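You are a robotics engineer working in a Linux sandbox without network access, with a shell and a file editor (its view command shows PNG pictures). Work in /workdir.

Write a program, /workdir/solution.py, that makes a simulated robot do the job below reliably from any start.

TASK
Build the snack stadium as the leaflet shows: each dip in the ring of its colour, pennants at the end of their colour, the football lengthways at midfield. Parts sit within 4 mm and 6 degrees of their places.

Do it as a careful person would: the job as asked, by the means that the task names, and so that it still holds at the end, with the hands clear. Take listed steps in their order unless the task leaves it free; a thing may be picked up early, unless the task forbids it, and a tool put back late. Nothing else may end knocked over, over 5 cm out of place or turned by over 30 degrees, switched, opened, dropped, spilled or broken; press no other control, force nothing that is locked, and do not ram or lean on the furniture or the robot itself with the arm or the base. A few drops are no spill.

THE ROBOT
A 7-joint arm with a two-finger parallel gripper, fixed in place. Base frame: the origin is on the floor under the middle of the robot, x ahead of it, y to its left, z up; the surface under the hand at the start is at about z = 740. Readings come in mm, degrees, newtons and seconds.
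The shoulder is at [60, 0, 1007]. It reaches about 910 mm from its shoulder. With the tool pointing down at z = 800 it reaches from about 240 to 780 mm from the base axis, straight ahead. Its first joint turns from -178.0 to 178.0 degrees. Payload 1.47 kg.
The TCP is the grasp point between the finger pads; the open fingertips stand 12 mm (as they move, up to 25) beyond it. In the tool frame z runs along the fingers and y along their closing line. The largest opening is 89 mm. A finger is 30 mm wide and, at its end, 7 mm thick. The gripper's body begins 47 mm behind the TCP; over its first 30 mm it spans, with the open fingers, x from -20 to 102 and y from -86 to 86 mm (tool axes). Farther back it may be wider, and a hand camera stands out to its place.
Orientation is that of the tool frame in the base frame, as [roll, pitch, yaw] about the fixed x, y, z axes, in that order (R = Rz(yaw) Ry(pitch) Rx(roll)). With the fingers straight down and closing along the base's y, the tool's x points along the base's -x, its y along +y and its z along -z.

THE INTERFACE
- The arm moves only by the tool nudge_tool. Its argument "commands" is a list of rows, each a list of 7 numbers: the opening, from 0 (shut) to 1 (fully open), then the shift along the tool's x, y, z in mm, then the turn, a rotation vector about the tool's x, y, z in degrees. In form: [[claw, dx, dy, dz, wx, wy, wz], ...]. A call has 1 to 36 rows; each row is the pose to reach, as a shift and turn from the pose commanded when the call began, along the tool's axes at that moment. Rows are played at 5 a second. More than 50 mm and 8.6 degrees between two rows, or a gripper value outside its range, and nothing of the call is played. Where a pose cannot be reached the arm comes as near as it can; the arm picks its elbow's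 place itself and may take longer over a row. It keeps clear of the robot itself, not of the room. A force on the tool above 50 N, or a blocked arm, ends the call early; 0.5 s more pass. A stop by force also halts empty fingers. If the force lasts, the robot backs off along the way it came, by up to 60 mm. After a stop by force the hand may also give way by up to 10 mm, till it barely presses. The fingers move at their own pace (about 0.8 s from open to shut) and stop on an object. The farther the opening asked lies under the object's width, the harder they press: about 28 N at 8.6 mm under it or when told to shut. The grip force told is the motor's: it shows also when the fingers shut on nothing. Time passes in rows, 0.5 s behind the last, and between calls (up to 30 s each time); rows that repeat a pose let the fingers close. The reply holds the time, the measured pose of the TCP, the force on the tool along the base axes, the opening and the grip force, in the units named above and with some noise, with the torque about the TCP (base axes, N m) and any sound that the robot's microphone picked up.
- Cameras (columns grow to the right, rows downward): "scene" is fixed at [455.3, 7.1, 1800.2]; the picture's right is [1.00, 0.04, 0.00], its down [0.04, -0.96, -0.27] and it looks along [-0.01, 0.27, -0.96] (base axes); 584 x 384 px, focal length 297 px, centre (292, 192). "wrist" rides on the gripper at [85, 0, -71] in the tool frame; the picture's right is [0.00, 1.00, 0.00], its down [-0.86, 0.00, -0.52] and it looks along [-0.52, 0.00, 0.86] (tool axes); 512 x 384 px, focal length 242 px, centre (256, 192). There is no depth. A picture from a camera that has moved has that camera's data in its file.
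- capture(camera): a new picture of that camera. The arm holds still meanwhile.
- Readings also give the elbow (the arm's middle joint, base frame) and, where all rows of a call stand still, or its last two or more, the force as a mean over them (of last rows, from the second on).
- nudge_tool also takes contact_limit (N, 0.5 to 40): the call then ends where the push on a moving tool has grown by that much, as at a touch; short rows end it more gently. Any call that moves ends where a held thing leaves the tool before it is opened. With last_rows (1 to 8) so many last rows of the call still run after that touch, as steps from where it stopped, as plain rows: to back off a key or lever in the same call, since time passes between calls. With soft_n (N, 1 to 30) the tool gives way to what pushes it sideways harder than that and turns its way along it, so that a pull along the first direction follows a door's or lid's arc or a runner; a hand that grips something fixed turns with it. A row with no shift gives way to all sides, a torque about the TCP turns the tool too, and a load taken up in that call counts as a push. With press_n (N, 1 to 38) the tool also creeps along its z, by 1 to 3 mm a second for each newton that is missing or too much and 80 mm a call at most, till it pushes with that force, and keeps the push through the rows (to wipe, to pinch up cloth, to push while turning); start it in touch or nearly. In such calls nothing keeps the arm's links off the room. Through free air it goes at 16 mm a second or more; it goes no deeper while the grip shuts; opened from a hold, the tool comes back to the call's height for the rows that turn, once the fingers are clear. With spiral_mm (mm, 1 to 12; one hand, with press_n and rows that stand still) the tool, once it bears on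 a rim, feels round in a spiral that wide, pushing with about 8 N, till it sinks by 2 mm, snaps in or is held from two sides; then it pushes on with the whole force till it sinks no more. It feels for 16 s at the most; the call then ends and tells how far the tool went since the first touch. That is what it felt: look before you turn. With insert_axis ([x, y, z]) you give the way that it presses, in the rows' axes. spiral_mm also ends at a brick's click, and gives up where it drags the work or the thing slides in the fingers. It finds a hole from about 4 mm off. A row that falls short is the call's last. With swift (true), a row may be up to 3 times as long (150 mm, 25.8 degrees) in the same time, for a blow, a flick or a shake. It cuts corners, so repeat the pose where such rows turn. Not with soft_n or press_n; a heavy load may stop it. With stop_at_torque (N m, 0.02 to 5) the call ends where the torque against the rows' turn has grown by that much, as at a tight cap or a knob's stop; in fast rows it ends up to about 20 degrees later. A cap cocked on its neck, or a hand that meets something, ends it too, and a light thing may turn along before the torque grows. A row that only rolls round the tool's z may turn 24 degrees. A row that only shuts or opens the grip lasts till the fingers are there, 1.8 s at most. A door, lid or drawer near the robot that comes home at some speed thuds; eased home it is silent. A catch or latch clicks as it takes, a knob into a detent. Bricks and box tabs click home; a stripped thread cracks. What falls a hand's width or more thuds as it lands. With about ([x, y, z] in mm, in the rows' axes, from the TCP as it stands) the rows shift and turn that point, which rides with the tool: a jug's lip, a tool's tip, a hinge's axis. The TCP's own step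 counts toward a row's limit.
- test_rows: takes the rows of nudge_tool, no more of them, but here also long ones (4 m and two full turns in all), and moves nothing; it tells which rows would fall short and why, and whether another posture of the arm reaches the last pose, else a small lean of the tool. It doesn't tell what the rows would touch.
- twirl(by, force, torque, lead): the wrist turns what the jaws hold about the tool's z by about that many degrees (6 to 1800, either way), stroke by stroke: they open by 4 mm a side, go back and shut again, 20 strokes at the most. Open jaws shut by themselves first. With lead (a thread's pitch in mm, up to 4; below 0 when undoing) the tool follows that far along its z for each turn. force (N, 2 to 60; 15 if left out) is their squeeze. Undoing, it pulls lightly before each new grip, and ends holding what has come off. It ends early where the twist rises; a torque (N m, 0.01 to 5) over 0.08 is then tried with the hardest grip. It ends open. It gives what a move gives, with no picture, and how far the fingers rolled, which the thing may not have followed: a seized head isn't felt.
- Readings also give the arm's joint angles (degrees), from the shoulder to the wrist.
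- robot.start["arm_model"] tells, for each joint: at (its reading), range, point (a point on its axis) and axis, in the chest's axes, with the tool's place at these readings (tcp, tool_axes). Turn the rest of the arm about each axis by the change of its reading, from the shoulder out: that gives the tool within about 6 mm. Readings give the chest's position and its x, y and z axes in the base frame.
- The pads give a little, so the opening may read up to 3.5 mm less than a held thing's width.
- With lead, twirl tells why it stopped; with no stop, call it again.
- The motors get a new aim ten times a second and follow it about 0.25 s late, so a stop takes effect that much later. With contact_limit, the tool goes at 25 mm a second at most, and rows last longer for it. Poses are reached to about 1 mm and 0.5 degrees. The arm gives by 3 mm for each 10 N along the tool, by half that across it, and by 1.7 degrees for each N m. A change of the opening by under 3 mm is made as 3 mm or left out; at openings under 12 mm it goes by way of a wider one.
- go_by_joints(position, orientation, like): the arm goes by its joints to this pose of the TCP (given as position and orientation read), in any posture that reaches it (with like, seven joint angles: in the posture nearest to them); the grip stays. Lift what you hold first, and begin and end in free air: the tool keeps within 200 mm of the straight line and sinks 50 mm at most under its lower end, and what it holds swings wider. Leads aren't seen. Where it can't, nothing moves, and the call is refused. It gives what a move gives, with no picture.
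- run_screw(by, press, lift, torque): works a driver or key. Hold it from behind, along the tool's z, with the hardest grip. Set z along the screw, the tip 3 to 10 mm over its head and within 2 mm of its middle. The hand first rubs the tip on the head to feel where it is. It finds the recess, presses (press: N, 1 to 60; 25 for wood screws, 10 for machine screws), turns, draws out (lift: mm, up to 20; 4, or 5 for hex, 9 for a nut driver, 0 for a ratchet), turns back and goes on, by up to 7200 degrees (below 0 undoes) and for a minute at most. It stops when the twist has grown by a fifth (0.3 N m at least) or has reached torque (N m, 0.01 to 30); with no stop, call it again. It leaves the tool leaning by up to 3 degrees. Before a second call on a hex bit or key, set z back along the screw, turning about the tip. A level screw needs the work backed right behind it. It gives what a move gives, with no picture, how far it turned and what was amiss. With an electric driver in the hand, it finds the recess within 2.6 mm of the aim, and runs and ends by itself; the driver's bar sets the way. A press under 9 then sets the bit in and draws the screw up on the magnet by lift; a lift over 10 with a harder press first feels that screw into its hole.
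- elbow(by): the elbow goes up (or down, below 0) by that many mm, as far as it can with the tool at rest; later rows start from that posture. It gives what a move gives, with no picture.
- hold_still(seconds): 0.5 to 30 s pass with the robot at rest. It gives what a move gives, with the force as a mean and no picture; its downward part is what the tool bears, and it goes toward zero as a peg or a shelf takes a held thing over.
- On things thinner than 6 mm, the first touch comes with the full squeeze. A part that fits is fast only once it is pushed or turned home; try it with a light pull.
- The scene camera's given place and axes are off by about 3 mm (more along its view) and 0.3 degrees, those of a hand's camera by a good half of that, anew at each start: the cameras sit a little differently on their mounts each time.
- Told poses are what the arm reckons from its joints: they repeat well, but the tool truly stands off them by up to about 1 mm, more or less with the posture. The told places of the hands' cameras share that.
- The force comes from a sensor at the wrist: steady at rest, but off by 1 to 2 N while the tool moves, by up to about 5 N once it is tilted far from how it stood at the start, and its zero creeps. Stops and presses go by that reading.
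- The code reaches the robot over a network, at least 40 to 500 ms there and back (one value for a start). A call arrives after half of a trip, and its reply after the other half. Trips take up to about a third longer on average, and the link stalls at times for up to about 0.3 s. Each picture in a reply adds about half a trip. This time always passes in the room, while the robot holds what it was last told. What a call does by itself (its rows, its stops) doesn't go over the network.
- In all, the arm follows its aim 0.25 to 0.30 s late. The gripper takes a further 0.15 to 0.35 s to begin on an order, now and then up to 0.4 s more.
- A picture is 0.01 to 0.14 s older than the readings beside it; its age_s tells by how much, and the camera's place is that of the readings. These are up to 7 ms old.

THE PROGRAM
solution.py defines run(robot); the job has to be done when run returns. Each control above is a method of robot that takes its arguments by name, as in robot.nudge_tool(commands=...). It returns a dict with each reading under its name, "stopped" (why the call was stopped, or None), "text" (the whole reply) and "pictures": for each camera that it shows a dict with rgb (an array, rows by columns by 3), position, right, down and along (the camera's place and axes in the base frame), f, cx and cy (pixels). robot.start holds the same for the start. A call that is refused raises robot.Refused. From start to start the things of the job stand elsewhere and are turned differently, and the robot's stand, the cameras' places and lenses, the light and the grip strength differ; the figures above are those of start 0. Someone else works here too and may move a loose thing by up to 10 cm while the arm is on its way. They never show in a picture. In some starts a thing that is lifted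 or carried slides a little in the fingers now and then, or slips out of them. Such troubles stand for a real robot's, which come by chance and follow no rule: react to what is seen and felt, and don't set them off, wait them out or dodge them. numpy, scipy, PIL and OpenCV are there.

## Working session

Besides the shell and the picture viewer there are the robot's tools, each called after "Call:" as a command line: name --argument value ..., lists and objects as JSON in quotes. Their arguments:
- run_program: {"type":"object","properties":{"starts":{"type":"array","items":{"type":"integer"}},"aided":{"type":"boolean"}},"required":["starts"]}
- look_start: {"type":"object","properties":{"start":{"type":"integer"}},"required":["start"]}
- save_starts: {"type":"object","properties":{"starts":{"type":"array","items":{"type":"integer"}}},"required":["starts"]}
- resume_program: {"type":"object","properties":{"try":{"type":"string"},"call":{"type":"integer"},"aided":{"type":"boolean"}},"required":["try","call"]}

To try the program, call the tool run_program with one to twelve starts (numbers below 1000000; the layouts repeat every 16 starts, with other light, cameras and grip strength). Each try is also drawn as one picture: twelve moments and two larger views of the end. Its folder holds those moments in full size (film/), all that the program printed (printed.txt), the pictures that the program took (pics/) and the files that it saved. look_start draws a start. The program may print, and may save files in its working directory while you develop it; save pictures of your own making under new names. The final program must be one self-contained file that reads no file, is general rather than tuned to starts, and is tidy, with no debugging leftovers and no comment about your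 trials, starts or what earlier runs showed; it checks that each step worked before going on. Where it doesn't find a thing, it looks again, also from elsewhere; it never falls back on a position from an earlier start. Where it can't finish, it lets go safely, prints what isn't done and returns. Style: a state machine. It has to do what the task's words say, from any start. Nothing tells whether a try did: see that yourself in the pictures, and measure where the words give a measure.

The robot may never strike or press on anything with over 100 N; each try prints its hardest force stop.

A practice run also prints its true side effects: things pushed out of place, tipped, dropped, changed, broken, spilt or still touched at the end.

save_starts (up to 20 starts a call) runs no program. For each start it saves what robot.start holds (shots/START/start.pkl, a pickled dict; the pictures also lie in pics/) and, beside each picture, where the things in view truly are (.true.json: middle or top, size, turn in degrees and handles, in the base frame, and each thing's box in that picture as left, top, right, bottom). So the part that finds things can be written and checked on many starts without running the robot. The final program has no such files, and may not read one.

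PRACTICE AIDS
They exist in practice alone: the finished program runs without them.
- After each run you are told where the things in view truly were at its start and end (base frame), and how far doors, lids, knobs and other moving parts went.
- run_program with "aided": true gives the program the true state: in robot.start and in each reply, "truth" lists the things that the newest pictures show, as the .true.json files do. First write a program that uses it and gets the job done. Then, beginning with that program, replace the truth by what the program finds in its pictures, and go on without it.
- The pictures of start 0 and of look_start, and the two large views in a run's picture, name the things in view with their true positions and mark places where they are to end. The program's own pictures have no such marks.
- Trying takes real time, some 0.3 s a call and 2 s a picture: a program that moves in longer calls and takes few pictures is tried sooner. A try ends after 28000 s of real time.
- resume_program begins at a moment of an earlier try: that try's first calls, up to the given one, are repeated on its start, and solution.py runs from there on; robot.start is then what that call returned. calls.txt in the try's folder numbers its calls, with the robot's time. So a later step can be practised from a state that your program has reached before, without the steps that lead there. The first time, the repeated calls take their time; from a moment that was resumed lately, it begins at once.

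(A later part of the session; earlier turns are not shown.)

```bash
cd /workdir && cat src/e_hunt.py src/e_world.py
```

```text
# ---------------------------------------------------------------- finding a part that has tumbled

VIEWPOINTS = unit(np.array([(np.sqrt(1 - z * z) * np.cos(2.4 * k), np.sqrt(1 - z * z) * np.sin(2.4 * k), z)
                            for k, z in enumerate(np.linspace(-0.995, 0.995, 200))], np.float32))
EDGE_POINTS, COAT_POINTS = 40, 24


@lru_cache(None)
def aspects(shape):
    """What shows of the thing from each of the viewpoints: edge points, the same moved along their edges, and coated spots."""
    random, points, coats = np.random.default_rng(0), [], []
    for direction in VIEWPOINTS:
        eye = shape.middle[:3, 3] + 330 * direction
        edges, along = shape.outline(eye)
        shown = np.flatnonzero(~hidden(edges, eye, [(shape, np.eye(4))], -0.2) & (abs(along @ direction) < 0.9))
        shown = shown[np.linspace(0, len(shown) - 1, EDGE_POINTS).astype(int)]
        around = unit(np.cross(direction, np.eye(3)))[:, None] * np.array([-1.5, 1.5])[:, None]
        inner = np.all([hidden(shape.skin + side - 200 * direction, eye + 1e4 * direction, [(shape, np.eye(4))], 0) for side in around.reshape(-1, 3)], 0)
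        front = ~hidden(shape.skin, eye, [(shape, np.eye(4))], -0.2)
        weights = front * (0.05 + inner)
        spots = shape.skin[random.choice(len(weights), COAT_POINTS, p=weights / weights.sum())]
        points.append(np.r_[edges[shown], edges[shown] + along[shown], spots])
        coats.append(np.searchsorted(list(shape.coats.values())[1:], spots[:, 2]))
    return np.pad(points, ((0, 0), (0, 0), (0, 1)), constant_values=1).transpose(0, 2, 1).astype(np.float32), np.array(coats)


class Hunt:
    """Rates many poses of one thing at once, by its edges and its coats in several pictures."""

    def __init__(self, shape, pictures, known, terrain):
        self.shape, self.pictures, self.terrain, self.layers = shape, pictures, terrain, []
        corners = shape.corners[ConvexHull(shape.corners).vertices]
        self.probes = np.r_[corners[::len(corners) // 25 + 1], shape.skin[::len(shape.skin) // 25 + 1]]
        for picture in pictures:
            free = picture.clear.copy()
            for other, at in known:
                for corners, _ in other.solids:
                    if apply(inv(picture.camera) @ at, corners)[:, 2].min() > 20:
                        cv2.fillConvexPoly(free, cv2.convexHull(picture.project(apply(at, corners)).round().astype(np.int32)), 0)
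            free = cv2.erode(free, np.ones((3, 3)))
            tensor = edge_tensor(picture.image)
            edges = tensor[..., :2] * (free / (cv2.GaussianBlur(tensor[..., 2], (0, 0), 1) + 150))[..., None]
            coats = [likeness(picture.tints, paint) * free for paint in shape.coats]
            self.layers.append(np.dstack([free, edges, *coats]).astype(np.float32))

    def focus(self, blur):
        self.maps = [cv2.GaussianBlur(layers, (0, 0), blur).reshape(-1, layers.shape[2]) for layers in self.layers]

    def rate(self, poses):
        points, coats = aspects(self.shape)
        poses, n = poses.astype(np.float32), EDGE_POINTS
        middles = (poses @ self.shape.middle[:, 3].astype(np.float32))[:, :3]
        edge, coat, seen = np.zeros((3, len(poses)), np.float32)
        for picture, maps in zip(self.pictures, self.maps):
            aspect = (((picture.eye.astype(np.float32) - middles)[:, None] @ poses[:, :3, :3])[:, 0] @ VIEWPOINTS.T).argmax(1)
            q = (picture.lens @ inv(picture.camera)[:3]).astype(np.float32) @ poses @ points[aspect]
            u, v = (q[:, k] / np.maximum(q[:, 2], 1) for k in (0, 1))
            du, dv = u[:, n:2 * n] - u[:, :n], v[:, n:2 * n] - v[:, :n]
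            height, width = picture.clear.shape
            cells = ((v + 0.5).clip(0, height - 1).astype(np.int32) * width + (u + 0.5).clip(0, width - 1).astype(np.int32)) * maps.shape[1]
            free, cosine, sine = (maps.take(cells[:, :n] + k) for k in range(3))
            edge += (((dv * dv - du * du) * cosine - 2 * du * dv * sine) / (du * du + dv * dv + 1e-6)).mean(1)
            coat += maps.take(cells[:, 2 * n:] + 3 + coats[aspect]).mean(1)
            seen += free.mean(1)
        return edge.clip(0) * (coat + 0.05 * seen) / (seen + 1) ** 2

    def scattered(self, random, count, point, spread):
        """Poses all round the point: lying on the table, or dropped in any turn onto what stands there."""
        rests, chances = self.shape.rests
        askew = random.random(count) < 0.45
        steps = np.zeros((count, 6))
        steps[:, :2], steps[:, 5] = point[:2] + random.normal(0, spread, (count, 2)), random.uniform(-180, 180, count)
        poses = twists(steps) @ rests[random.choice(len(rests), count, p=chances)]
        poses[askew] = poses[askew] @ twists(random.normal(0, 1, (askew.sum(), 6)) * (0, 0, 0, 30, 30, 30))
        poses = poses @ inv(self.shape.middle)
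        on_table, on_top = (-gaps.min(1) for gaps in self.clearances(poses))
        poses[:, 2, 3] += on_table + (on_top - on_table) * random.uniform(-0.7, 1.7, count).clip(0, 1)
        return poses

    def clearances(self, poses):
        """How high points of the thing are over the table, and over what stands on it."""
        points = self.probes @ poses[:, :3, :3].transpose(0, 2, 1) + poses[:, None, :3, 3]
        i, j = np.moveaxis(self.terrain.cells(points), -1, 0)
        return points[..., 2] - self.terrain.floor, points[..., 2] - self.terrain.maps[0][i, j] + 1

    def worth(self, poses):
        """The rating, less for poses that sink into the table or hang over everything."""
        over_table, over_all = (gaps.min(1) for gaps in self.clearances(poses))
        return self.rate(poses) / (1 + (over_table.clip(None, 0) / 4) ** 2 + (over_all.clip(0) / 12) ** 2)

    def candidates(self, point, spread, most=12):
        """Distinct likely poses near the point: the best of many random ones, each bettered by small random steps."""
        random, middle = np.random.default_rng(len(self.pictures)), self.shape.middle
        size = norm(apply(inv(middle), self.shape.corners), axis=1).max()
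        poses = np.concatenate([self.scattered(random, 10000, point, spread) for _ in range(5 + int(spread / 4))])
        for blur, count, stride, rounds in ((2.5, 4000, 4, 12), (1.8, 1200, 3, 25), (1.0, 300, 1.5, 40)):
            self.focus(blur)
            scores = np.concatenate([self.worth(part) for part in np.array_split(poses, len(poses) // 4000 + 1)])
            best = np.argsort(-scores)[:count]
            poses, scores = poses[best], scores[best]
            for _ in range(rounds):
                steps = random.normal(0, stride, (count, 6)) * (random.random((count, 6)) < 0.5) * np.repeat([1, 90 / size], 3)
                tried = poses @ middle @ twists(steps) @ inv(middle)
                tried_scores = self.worth(tried)
                better = tried_scores > scores
                poses[better], scores[better] = tried[better], tried_scores[better]
        chosen = []
        for at in poses[np.argsort(-scores)]:
            if len(chosen) < most and all(self.shape.unlike(at, other) > 4 for other in chosen):
                chosen.append(at)
        return chosen
# ---------------------------------------------------------------- what stands where

NOMINAL_TABLE = 740.0
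ON_TABLE = (4, 4, 0.6, 0.15, 0.15, 5)


class Thing:
    """One thing. Its pose is kept relative to the board once it stands on it, and is None while it is lost."""

    def __init__(self, kind):
        self.kind, self.shape = kind, kind.shape
        self.base = self.local = self.last_seen = self.slot = None
        self.unsure = False

    @property
    def at(self):
        return self.local if self.base is None or self.local is None else self.base.last_seen @ self.local

    @property
    def seen(self):
        return self.last_seen if self.at is None else self.at

    @property
    def centre(self):
        return self.seen[:3] @ self.shape.middle[:, 3]

    @property
    def tumbled(self):
        return self.at[2, 2] < np.cos(np.radians(9))

    def put(self, at, base=None, unsure=False):
        self.base, self.last_seen, self.unsure = base, at, unsure
        self.local = at if base is None else inv(base.last_seen) @ at

    def lose(self):
        self.last_seen = self.seen
        self.base = self.local = self.slot = None
        self.unsure = False


class Terrain:
    """The height of everything on the table, grown by each of three margins."""

    CELL, HALF, MARGINS = 2, 800, (2, 6, 14)

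    def __init__(self, bodies, middle, floor):
        self.corner, self.floor = middle[:2] - self.HALF, floor
        heights = np.zeros((2 * self.HALF // self.CELL,) * 2, np.float32)
        for shape, at in bodies:
            for corners, planes in shape.solids:
                cells = self.cells(apply(at, corners))
                grid = lattice(*(range(low, high + 1) for low, high in zip(cells.min(0), cells.max(0))))
                planes = planes @ inv(at)
                slack = 1.0 - (grid * self.CELL + self.corner) @ planes[:, :2].T - planes[:, 3]
                rising = planes[:, 2] > -1e-3
                top = (slack[:, rising] / planes[rising, 2].clip(1e-3)).min(1)
                foot = (slack[:, ~rising] / planes[~rising, 2]).max(1, initial=-1e9)
                keep = top > np.maximum(foot, floor)
                np.maximum.at(heights, tuple(grid[keep].astype(int).T), top[keep] - 1.0)
        self.maps = [np.maximum(cv2.dilate(heights, cv2.getStructuringElement(cv2.MORPH_ELLIPSE, (margin + 1,) * 2)) + margin, floor + 1)
                     for margin in self.MARGINS]

    def cells(self, points):
        return np.round((points[..., :2] - self.corner) / self.CELL).astype(int).clip(0, 2 * self.HALF // self.CELL - 1)

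    def rise(self, points):
        """How far the points would have to rise to keep each margin."""
        i, j = self.cells(points).T
        return [(heights[i, j] - points[:, 2]).max() for heights in self.maps]


class World:
    def __init__(self, slots, middle):
        self.middle, self.ground = middle, shift(*middle)
        self.board, self.rack, self.footprints = Thing(BOARD), [], []
        kinds = sorted((slot.kind for slot in slots), key=lambda kind: -np.ptp(kind.shape.corners, axis=0).max())
        self.things = [self.board, Thing(LEAFLET), Thing(HOLDER)] + [Thing(kind) for kind in kinds]

    @property
    def table(self):
        return self.ground[2, 3]

    def level(self, T, height=0.0):
        """The pose, set upright at this height over the table."""
        T = inv(self.ground) @ T
        return self.ground @ flat(T[0, 3], T[1, 3], height, bearing(T[:3, 0]))

    def standing(self, thing, at):
        """The nearest pose in which the thing stands upright on the table or as it is supplied."""
        return self.level(at, min((0, thing.kind.stands), key=lambda z: abs(self.table + z - at[2, 3])))

    def bodies(self, *without):
        return self.rack + [(thing.shape, thing.at) for thing in self.things if thing.at is not None and thing not in without]

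    def terrain(self, *without):
        ghosts = [(thing.shape, thing.last_seen) for thing in self.lost() if thing.last_seen is not None and thing not in without]
        return Terrain(self.bodies(*without) + ghosts, self.middle, self.table)

    def free_spots(self, terrain, shoulder, most=6):
        """Roomy spots within easy reach, each with a cost. Only the table between the things found on it counts as safe."""
        grid = self.middle[:2] + lattice(span(-600, 600, 15), span(-600, 600, 15))
        sides = ConvexHull(np.concatenate(self.footprints)[:, :2]).equations
        grid = grid[(grid @ sides[:, :2].T + sides[:, 2]).max(1) < -25]
        empty = (terrain.maps[0] < self.table + 1.5).astype(np.uint8)
        room = terrain.CELL * cv2.distanceTransform(empty, cv2.DIST_L2, 5)[tuple(terrain.cells(grid).T)]
        costs = 0.06 * (100 - room).clip(0) + 0.015 * (abs(norm(grid - shoulder[:2], axis=1) - 470) - 70).clip(0)
        spots = []
        for i in np.argsort(costs):
            if len(spots) < most and all(norm(grid[i] - spot) > 70 for _, spot in spots):
                spots.append((costs[i], grid[i]))
        return spots

    def lost(self):
        return [thing for thing in self.things if thing.at is None]

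    def overlaps(self, shape, at):
        points = apply(at, shape.skin[::3])
        return any((other.depth(apply(inv(there), points)) > -2).mean() > 0.35 for other, there in self.bodies())

    def measure(self, thing, start, pictures, spread=ON_TABLE, reaches=(5, 3, 2, 1.5, 1.5), prior=None):
        """Fit the thing in the pictures; returns the fit and how well its paint matches there."""
        others = self.bodies(thing)
        found = fit(thing.shape, start, pictures, spread, others, reaches=reaches, prior=prior)
        if found.support < 0.75 and found.count >= 25 and 2 <= spread[0] <= 5:
            moves = start @ scatter(x=2 * spread[0], y=2 * spread[1], yaw=4 * bool(thing.kind.period)) @ inv(start)
            start = seek(thing.shape, start if prior is None else prior, pictures, moves, others)
            other = fit(thing.shape, start, pictures, spread, others, reaches=(2.5, 1.5, 1.5))
            found = other if other.support > found.support + 0.1 else found
        return found, paint_match(thing.shape, found.at, pictures, others)

    def find(self, things, pictures, middle, half):
        """Search the pictures for these lost things, within a square around middle."""
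        sweeps = {}
        for kind in dict.fromkeys(thing.kind for thing in things):
            wanted = [thing for thing in things if thing.kind is kind]
            sweep = sweeps.setdefault(kind.cell, Sweep(pictures, middle, half, kind.cell))
            rest = flat(0, 0, self.table + kind.stands, bearing(self.middle) - 90 - kind.period / 2)
            spread = ON_TABLE if kind.cell < 4 else (16, 16, 3, 0.6, 0.6, 20)
            ranked = []
            for score, start in sweep.candidates(kind.shape, rest, kind.period, 2 * len(wanted) + 4):
                if self.overlaps(kind.shape, start):
                    continue
                start = self.level(start, kind.stands)
                if kind in PENNANTS.values():
                    start = max((start @ turn("z", yaw) for yaw in range(0, 360, 10)),
                                key=lambda T: paint_match(kind.shape, T, pictures))
                found, paint = self.measure(wanted[0], start, pictures, spread, (kind.cell + 2, 4, 3, 2, 1.5))
                if found.support > 0.42 * kind.faint and found.support * paint > 0.19 * kind.faint:
                    ranked.append((score * found.support * paint, found.at))
            for _, at in sorted(ranked, key=lambda entry: -entry[0]):
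                if wanted and not self.overlaps(kind.shape, at):
                    wanted.pop().put(self.level(at, kind.stands))
                    self.footprints.append(apply(at, kind.shape.corners[kind.shape.corners[:, 2] < 3] if kind not in WALLS else [(0, 0, 0)]))
                    if kind in WALLS and len(self.rack) < 4:
                        self.rack.append((RACK_BAY, self.level(at)))

    def hunt(self, thing, pictures, point, spread, guess=None):
        """The thing's pose around the point, however it lies, or None. A guess settles what the marks leave open."""
        shape, others = thing.shape, self.bodies(thing)
        known = [(other.shape, other.at) for other in self.things
                 if other.at is not None and other is not thing and other.kind not in (BOARD, HOLDER)]
        hunt = Hunt(shape, pictures, known, self.terrain(thing))

        def best_of(starts):
            fits = [fit(shape, start, pictures, (4, 4, 4, 5, 5, 5), others, start @ shape.middle, (3, 2, 1.5, 1.5)) for start in starts]
            worths = hunt.worth(np.array([found.at for found in fits]))
            return max(zip(fits, worths), key=lambda pair: pair[0].support ** 3 * pair[1] * min(pair[0].count, 300))

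        found, _ = best_of(hunt.candidates(point, spread) + ([] if guess is None else [guess]))
        lengthways = np.eye(3)[np.ptp(shape.corners, axis=0).argmax()]
        found, worth = best_of([found.at @ shift(*mm * lengthways) for mm in (-8, -4, 0, 4, 8)])
        if found.support < 0.5 or found.count < 60 or worth < 0.07:
            return None
        at = max((found.at @ twin for twin in thing.kind.twins),
                 key=lambda at: mark_match(shape, at, pictures, others) + (0 if guess is None else 0.05 * at[:3, 2] @ guess[:3, 2]))
        standing, over_table = self.standing(thing, at), apply(inv(self.ground) @ at, shape.corners)[:, 2].min()
        return standing if max(gap(standing, at)) < 4 else raised(at, -over_table * (over_table < 2))

    def anchor(self, picture):
        """Correct the picture's camera pose by where the board shows in it."""
        found, _ = self.measure(self.board, self.board.at, [picture], (2, 2, 2, 0.3, 0.3, 0.5))
        if found.support > 0.5:
            picture.camera = self.board.at @ inv(found.at) @ picture.camera

    def unmoved(self, thing, pictures):
        """Whether the pictures fail to show that the thing has left its place."""
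        found = fit(thing.shape, thing.at, pictures, (1.5, 1.5, 1, 0.3, 0.3, 1.5), self.bodies(thing), reaches=(2.5, 1.5))
        return found.count < 25 or found.support > 0.45

    def confirm(self, thing, pictures):
        """Refresh where the thing stands. False where the pictures show that it is gone, None where they can't tell."""
        standing = self.standing(thing, thing.at)
        if thing.base is not None:
            found, paint = self.measure(thing, thing.at, pictures, (0.6, 0.6, 0.3, 0.2, 0.2, 1.5), (2.5, 1.5, 1.5))
        elif max(gap(standing, thing.at)) < 4 or not thing.kind.grips:
            found, paint = self.measure(thing, thing.at, pictures, prior=standing)
        else:
            found, paint = fit(thing.shape, thing.at, pictures, (1, 1, 0.3, 0.5, 0.5, 1), self.bodies(thing), shift(*thing.centre)), 1
        if found.count < 25:
            return None
        if found.support < 0.4:
            return False if found.support < 0.25 or paint < 0.3 else None
        thing.put(found.at, thing.base)
        return True
```

```bash
cd /workdir && cat src/f_arm.py src/g_plan.py
```

```text
# ---------------------------------------------------------------- the arm

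FULL_OPENING = 89.0
WRIST_BEHIND, WRIST_ASIDE, ARM_LENGTH = 247.0, 76.0, 648.0


class Interrupted(Exception):
    """A move ended before its goal."""


def eased(curve, mm, degrees):
    """Poses along curve(0..1) that start and end gently and lie no farther apart than this."""
    probes = [curve(s) for s in np.linspace(0, 1, 17)]
    steps = np.array([gap(a, b) for a, b in zip(probes, probes[1:])]) / (mm, degrees)
    way = np.r_[0, np.cumsum(steps.max(1) + 1e-6)]
    t = np.linspace(0, 1, int(np.ceil(1.5 * way[-1])) + 1)[1:]
    return [curve(s) for s in np.interp(way[-1] * (t - np.sin(2 * np.pi * t) / (4 * np.pi)), way, np.linspace(0, 1, 17))]


def straight(start, goal, mm=30, degrees=6):
    step = untwist(inv(start) @ goal)
    return eased(lambda s: start @ twist(s * step), mm, degrees)


def spaced(start, poses):
    """The poses, with more between those that lie too far apart for a row."""
    result = []
    for a, b in zip([start] + poses, poses):
        step = untwist(inv(a) @ b)
        count = int(max(norm(step[:3]) / 47, norm(step[3:]) / 7.7)) + 1
        result += [a @ twist(step * (k + 1) / count) for k in range(count)]
    return result


class Arm:
    def __init__(self, robot):
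        self.robot = robot
        self.read(robot.start)
        self.aim, self.claw, self.idle = self.at, self.opening, self.force
        self.shoulder = robot.start["chest position"] + np.array(robot.start["arm_model"]["point"][1]) @ np.array(robot.start["chest axes"])
        self.told_mount = inv(self.at) @ told_camera(robot.start["pictures"]["wrist"])
        self.mount = np.eye(4)

    def read(self, reply):
        self.at = pose(reply["position"], Rotation.from_euler("xyz", reply["orientation"], degrees=True).as_matrix())
        self.opening, self.stopped = reply["opening"], reply["stopped"]
        self.force, self.torque = np.array(reply["ft_force"]), np.array(reply["ft_torque"])

    def rows(self, poses):
        """The poses as rows from the aim; their rotation vectors run on smoothly past a half turn."""
        steps = [np.zeros(6)]
        for T in poses:
            step = untwist(inv(self.aim) @ T)
            other = np.r_[step[:3], step[3:] - 360 * unit(step[3:])]
            steps.append(min(step, other, key=lambda option: norm(option - steps[-1])))
        return [[float(np.clip(self.claw / FULL_OPENING, 0, 1)), *step.tolist()] for step in steps[1:]]

    def play(self, poses, touch=None):
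        """Run through the poses. Returns whether a push of touch newtons ended the move."""
        limits, poses = {} if touch is None else {"contact_limit": touch}, spaced(self.aim, poses)
        while poses:
            count = next((i for i, T in enumerate(poses[:36]) if i and gap(self.aim, T)[1] > 165), 36)
            part, poses = poses[:count], poses[count:]
            self.read(self.robot.nudge_tool(commands=self.rows(part), **limits))
            if touch and "as much as was asked" in (self.stopped or ""):
                way = [a @ twist(s * untwist(inv(a) @ b)) for a, b in zip([self.aim] + part, part) for s in np.linspace(0, 1, 16)]
                self.aim = min(way, key=lambda T: np.hypot(*gap(T, self.at)))
                return True
            distance, angle = gap(self.at, part[-1])
            if self.stopped or distance > 8 or angle > 3:
                self.aim = self.at
                raise Interrupted(self.stopped or "the arm fell short")
            self.aim = part[-1]
        return False

    def press(self, newtons, seconds):
        """Creep straight down till the push is this strong, and give way to what pushes sideways."""
        rows = self.rows([self.aim] * int(min(5 * seconds, 36)))
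        self.read(self.robot.nudge_tool(commands=rows, press_n=max(1.0, float(newtons + self.idle[2])), insert_axis=(-self.aim[2, :3]).tolist(),
                                        soft_n=1 + min(float(norm(self.idle[:2])), 5)))
        self.aim = self.at

    def settle(self, poses):
        """Run through the poses in free air and come to rest; the reading then trims the reckoned aim."""
        self.play(poses + poses[-1:] * 3)
        error, self.idle = untwist(inv(self.aim) @ self.at), self.force
        self.aim = self.aim @ twist(error * (1.0 if norm(error[:3]) > 1.5 else 0.4))

    def rest(self):
        self.play([self.aim] * 3)

    def set_jaws(self, opening):
        self.claw = opening
        self.play([self.aim] * 4)

    def look(self):
        """A wrist picture, placed by the hand's own reading so that what is seen and what is done agree."""
        shot = self.robot.capture(camera="wrist")["pictures"]["wrist"]
        tool = pose(self.at[:3, 3], (told_camera(shot) @ inv(self.told_mount))[:3, :3])
        return Picture(shot, tool @ self.told_mount @ self.mount, tool, self.opening)

    def polar(self, T):
        """Azimuth, radius and height about the shoulder, spin from the outward direction, and the hand's lean."""
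        hand, offset = T @ FLIP, T[:3, 3] - self.shoulder
        lean = swing(hand[2, :3], UP)
        spin = wrap(bearing((hand @ inv(lean))[:3, 0]) - bearing(offset))
        return np.r_[bearing(offset), norm(offset[:2]), T[2, 3], spin, untwist(lean)[3:5]]

    def unpolar(self, q):
        return flat(*self.shoulder[:2], q[2], q[0]) @ flat(q[1], 0, 0, q[3]) @ twist(np.r_[0, 0, 0, q[4:], 0]) @ FLIP

    def slack(self, T):
        """How much reach is to spare at this pose."""
        d = apply(inv(T), self.shoulder) + (0, 0, WRIST_BEHIND)
        return ARM_LENGTH - np.hypot(d[2], norm(d[:2]) - WRIST_ASIDE)

    def wrist_room(self, T):
        """How much room is to spare between the wrist and the robot's own column."""
        return (apply(T, (0, 0, -WRIST_BEHIND)) - self.shoulder)[:2] @ unit((T[:3, 3] - self.shoulder)[:2]) - 150

    def route(self, start, goal, terrain, points, lowest, pace=42):
        """Up, round the shoulder and down, so that the points (tool frame) pass over everything."""
        a, b = self.polar(start), self.polar(goal)
        s = np.linspace(0, 1, 41)
        needs = []
        for q in a + np.outer(s, b - a):
            placed = apply(self.unpolar(q), points)
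            needs.append(q[2] + max(0, terrain.rise(placed)[-1] + 8, lowest - placed[:, 2].min()))
        needs = np.maximum(needs, np.maximum(np.r_[needs[1:], 0], np.r_[0, needs[:-1]]))
        heights = np.minimum(np.maximum.accumulate(needs), np.maximum.accumulate(needs[::-1])[::-1])
        heights = (heights - abs(s - s[:, None]) * max(gap(start, goal)[0], 100)).max(1)

        def over(t):
            q = a + t * (b - a)
            q[2] = np.interp(t, s, heights)
            return self.unpolar(q)

        return straight(start, over(0), 0.7 * pace) + eased(over, pace, 7.5) + straight(over(1), goal, 0.7 * pace)

    def reaches(self, poses):
        """Whether the robot says that it can follow these poses."""
        chosen = [poses[round(i)] for i in np.linspace(0, len(poses) - 1, min(36, len(poses)))]
        try:
            return not self.robot.test_rows(commands=self.rows(chosen)).get("would fall short")
        except self.robot.Refused:
            return False
# ---------------------------------------------------------------- choosing a grip

FACINGS = [turn("y", angle) @ turn("z", spin) for angle in range(0, 360, 15) for spin in (0, 180)]
WALL_LEAN = 7.0


@dataclass
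class Stance:
    """How the hand stands to a thing: which of the thing's like sides it faces, its lean, and its opening."""
    cost: float
    turned: np.ndarray
    lean: np.ndarray
    opening: float
    back: float = 0             # how far the open hand has to draw back along its fingers before it can rise


@dataclass
class Plan:
    cost: float
    thing: Thing
    slot: Slot
    grip: Grip
    pick: Stance
    place: Stance
    rest: np.ndarray = None     # where the part is to be put down, if not in its seat


def crowding(terrain, tool, grip, opening):
    """The cost of having the hand here, both open and shut; infinite where it would touch something."""
    rise = np.max([terrain.rise(apply(tool, hand_shape(round(w)).skin)) for w in (opening, grip.width)], 0)
    return np.inf if rise[0] > 0 else 4.0 * (rise[1] > 0) + 1.0 * (rise[2] > 0)


def slant(tool):
    """The cost of holding the hand this far from upright."""
    degrees = np.degrees(np.arccos(np.clip(-tool[2, 2], -1, 1)))
    return 0.004 * max(0, degrees - 35) ** 2 if degrees < 87 else np.inf


def stances(arm, terrain, at, turns, grip, leans=(0,)):
    """The two best ways to have this grip on a thing at this pose, which may be turned in any of these ways."""
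    options = []
    for turned in turns:
        for angle in leans if slant(at @ turned @ grip.tool) < np.inf else ():
            lean = about(PADS, turn("x", angle))
            tool = at @ turned @ grip.tool @ lean
            slack = min(arm.slack(tool), arm.slack(shift(0, 0, 130) @ tool))
            if slack < 8:
                continue
            _, radius, _, spin, *_ = arm.polar(tool)
            if abs(spin) < 170 and arm.wrist_room(tool) > -40:
                cost = slant(tool) + 0.6 * abs(angle) + 0.08 * max(0, 35 - slack) + 0.05 * max(0, -arm.wrist_room(tool))
                cost += 0.004 * abs(spin) + 0.08 * max(0, abs(spin) - np.interp(radius, [200, 320], [40, 125]))
                openings = [min(grip.width + room + 0.6 * abs(angle), FULL_OPENING) for room in (20, 14, 9)]
                options.append(min((Stance(cost + 0.8 * i + crowding(terrain, tool, grip, opening), turned, lean, opening)
                                    for i, opening in enumerate(openings)), key=lambda stance: stance.cost))
            break
    return sorted((stance for stance in options if stance.cost < np.inf), key=lambda stance: stance.cost)[:2]


def grazes(shape, held, opening, margin):
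    """Whether the hand comes this near to a part that stands so in the tool frame."""
    return hand_shape(round(opening)).depth(apply(held, shape.skin)).max() > -margin


def drawn_back(terrain, shape, at, tool, opening):
    """How far the open hand has to draw back along its fingers before it can rise clear of the part; None if it can't."""
    for back in range(0, 90, 8):
        T = tool @ shift(0, 0, -back)
        if grazes(shape, inv(T) @ at, opening, 1) or terrain.rise(apply(T, hand_shape(round(opening)).skin))[0] > 0:
            return None
        if not any(grazes(shape, inv(raised(T, mm)) @ at, opening, 3) for mm in range(8, 200, 6)):
            return back
    return None


def plans(arm, world, thing, slots):
    """Ways to take the thing to one of the slots with one of its own grips."""
    terrain, kind = world.terrain(thing), thing.kind
    for grip in kind.grips:
        picks = stances(arm, terrain, thing.at, kind.turns, grip, (0, 4, -4, 8, -8, 12, -12, 16, -16))
        for slot in slots if picks else ():
            for pick, place in product(picks, stances(arm, terrain, world.board.at @ slot.seat, kind.turns, grip)):
                yield Plan(grip.cost + pick.cost + place.cost + 3 * slot.attempts, thing, slot, grip, pick, place)


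def makeshift_grips(terrain, thing):
    """Every pinch from every side, with as much of the pads on the part as the fingertips' room allows."""
    for turned, pinch in product(thing.kind.turns, thing.kind.pinches):
        at, tip = thing.at @ turned, fingertip(pinch.width)
        slope, tips = abs((at @ pinch.line)[2, 1]), lattice([-15, 15], np.outer((1, -1), pinch.width / 2 + np.array([0, 7])).ravel(), [tip])
        for facing in FACINGS if slope < 0.65 else ():
            rising, skew = (at @ pinch.line @ facing)[2, :3], pinch.skew * facing[2, :3] * np.sign(facing[2, 2])
            for share in (0, 0.4, 0.65, 0.8, 0.9) if rising[2] < -0.25 else ():
                tool = pinch.line @ facing @ shift(*skew) @ shift(15 * share * np.clip(4 * rising[0], -1, 1), 0, 11 * (1 - share) - tip)
                if terrain.rise(apply(at @ tool, tips))[0] <= 0:
                    yield turned, Grip(tool, pinch.width, pinch.cost + 10 * slope + 4 * share, True)


def leaning_places(arm, world, terrain, kind, slots):
    """A wall can be stood on end against a tower, where one of its own grips gets at it."""
    onward = sorted(((grip.cost + place.cost, grip) for grip, slot in product(kind.grips, slots)
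                     for place in stances(arm, terrain, world.board.at @ slot.seat, kind.turns, grip)[:1]), key=lambda pair: pair[0])
    foot = shift(26 + (DECK + TOWER_HEIGHT) * np.tan(np.radians(WALL_LEAN)), 0, 0.4) @ turn("y", -WALL_LEAN)
    for (_, on_end), yaw in product(ON_SIDE, (90, -90)):
        stood, places = foot @ flat(0, 0, kind.shape.corners[:, 0].max(), yaw) @ on_end @ inv(kind.shape.middle), []
        for x, y in CORNERS:
            for outward in (bearing((x, 0)), bearing((0, y))):
                at = world.board.at @ flat(x, y, 0, outward) @ stood
                costs = (cost + pick.cost for cost, grip in onward for pick in stances(arm, terrain, at, kind.turns, grip))
                places += [(0.5 * cost, at, None) for cost in islice(costs, 1)]
        yield 0, places


def resting_places(arm, world, terrain, kind, slots):
    """Groups of (cost, pose, slot) in which a part may be put down; each comes with the regrips that it leaves to do."""
    if kind in WALLS:
        yield from leaning_places(arm, world, terrain, kind, slots)
    if kind in PENNANTS.values():
        yield 0, [(3.0 * bool(yaw), world.board.at @ slot.seat @ turn("z", yaw), slot) for slot in slots for yaw in range(0, 360, 20)]
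    spots = world.free_spots(terrain, arm.shoulder)
    for regrips, lying in kind.rests:
        lying = lying @ inv(kind.shape.middle)
        poses = [(cost, world.level(flat(*spot, 0, yaw), -apply(lying, kind.shape.corners)[:, 2].min()) @ lying)
                 for cost, spot in spots for yaw in range(0, 360, 30)]
        yield regrips, [(cost + 4 * max(0, at[:2, 2] @ unit(at[:2, 3] - arm.shoulder[:2])), at, None) for cost, at in poses]


def rightings(arm, world, thing, slots):
    """Ways to take a part that lies anyhow, and to put it down so that it is nearer to standing; the likeliest come first."""
    terrain, kind = world.terrain(thing), thing.kind
    groups = [(regrips, [place for place in places if terrain.rise(apply(raised(place[1], 2), kind.shape.skin))[0] <= 0 or place[2]])
              for regrips, places in resting_places(arm, world, terrain, kind, slots)]
    options = [(8 + 12 * regrips + grip.cost + 5 * abs((places[0][1] @ grip.tool)[2, 1]), turned, grip, places)
               for turned, grip in makeshift_grips(terrain, thing) for regrips, places in groups if places]
    options = [(cost + slant(thing.at @ turned @ grip.tool) + slant(places[0][1] @ grip.tool), cost, turned, grip, places)
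               for cost, turned, grip, places in options]
    for guess, cost, turned, grip, places in sorted(options, key=lambda option: option[0]):
        lowest = apply(places[0][1] @ grip.tool, hand_shape(round(grip.width)).corners)[:, 2].min()
        picks = stances(arm, terrain, thing.at, [turned], grip) if guess < np.inf and lowest > world.table + 1 else []
        if picks and not grazes(kind.shape, inv(grip.tool), grip.width + 4, 0.5):
            found = []
            for extra, at, slot in places:
                seat = at if slot is None else world.board.at @ slot.seat
                found += [Plan(cost + picks[0].cost + extra + place.cost, thing, slot or slots[0], grip, picks[0], place, None if slot else at)
                          for place in stances(arm, terrain, seat, [inv(seat) @ at], grip)]
            yield from sorted(found, key=lambda plan: plan.cost)[:3]
```

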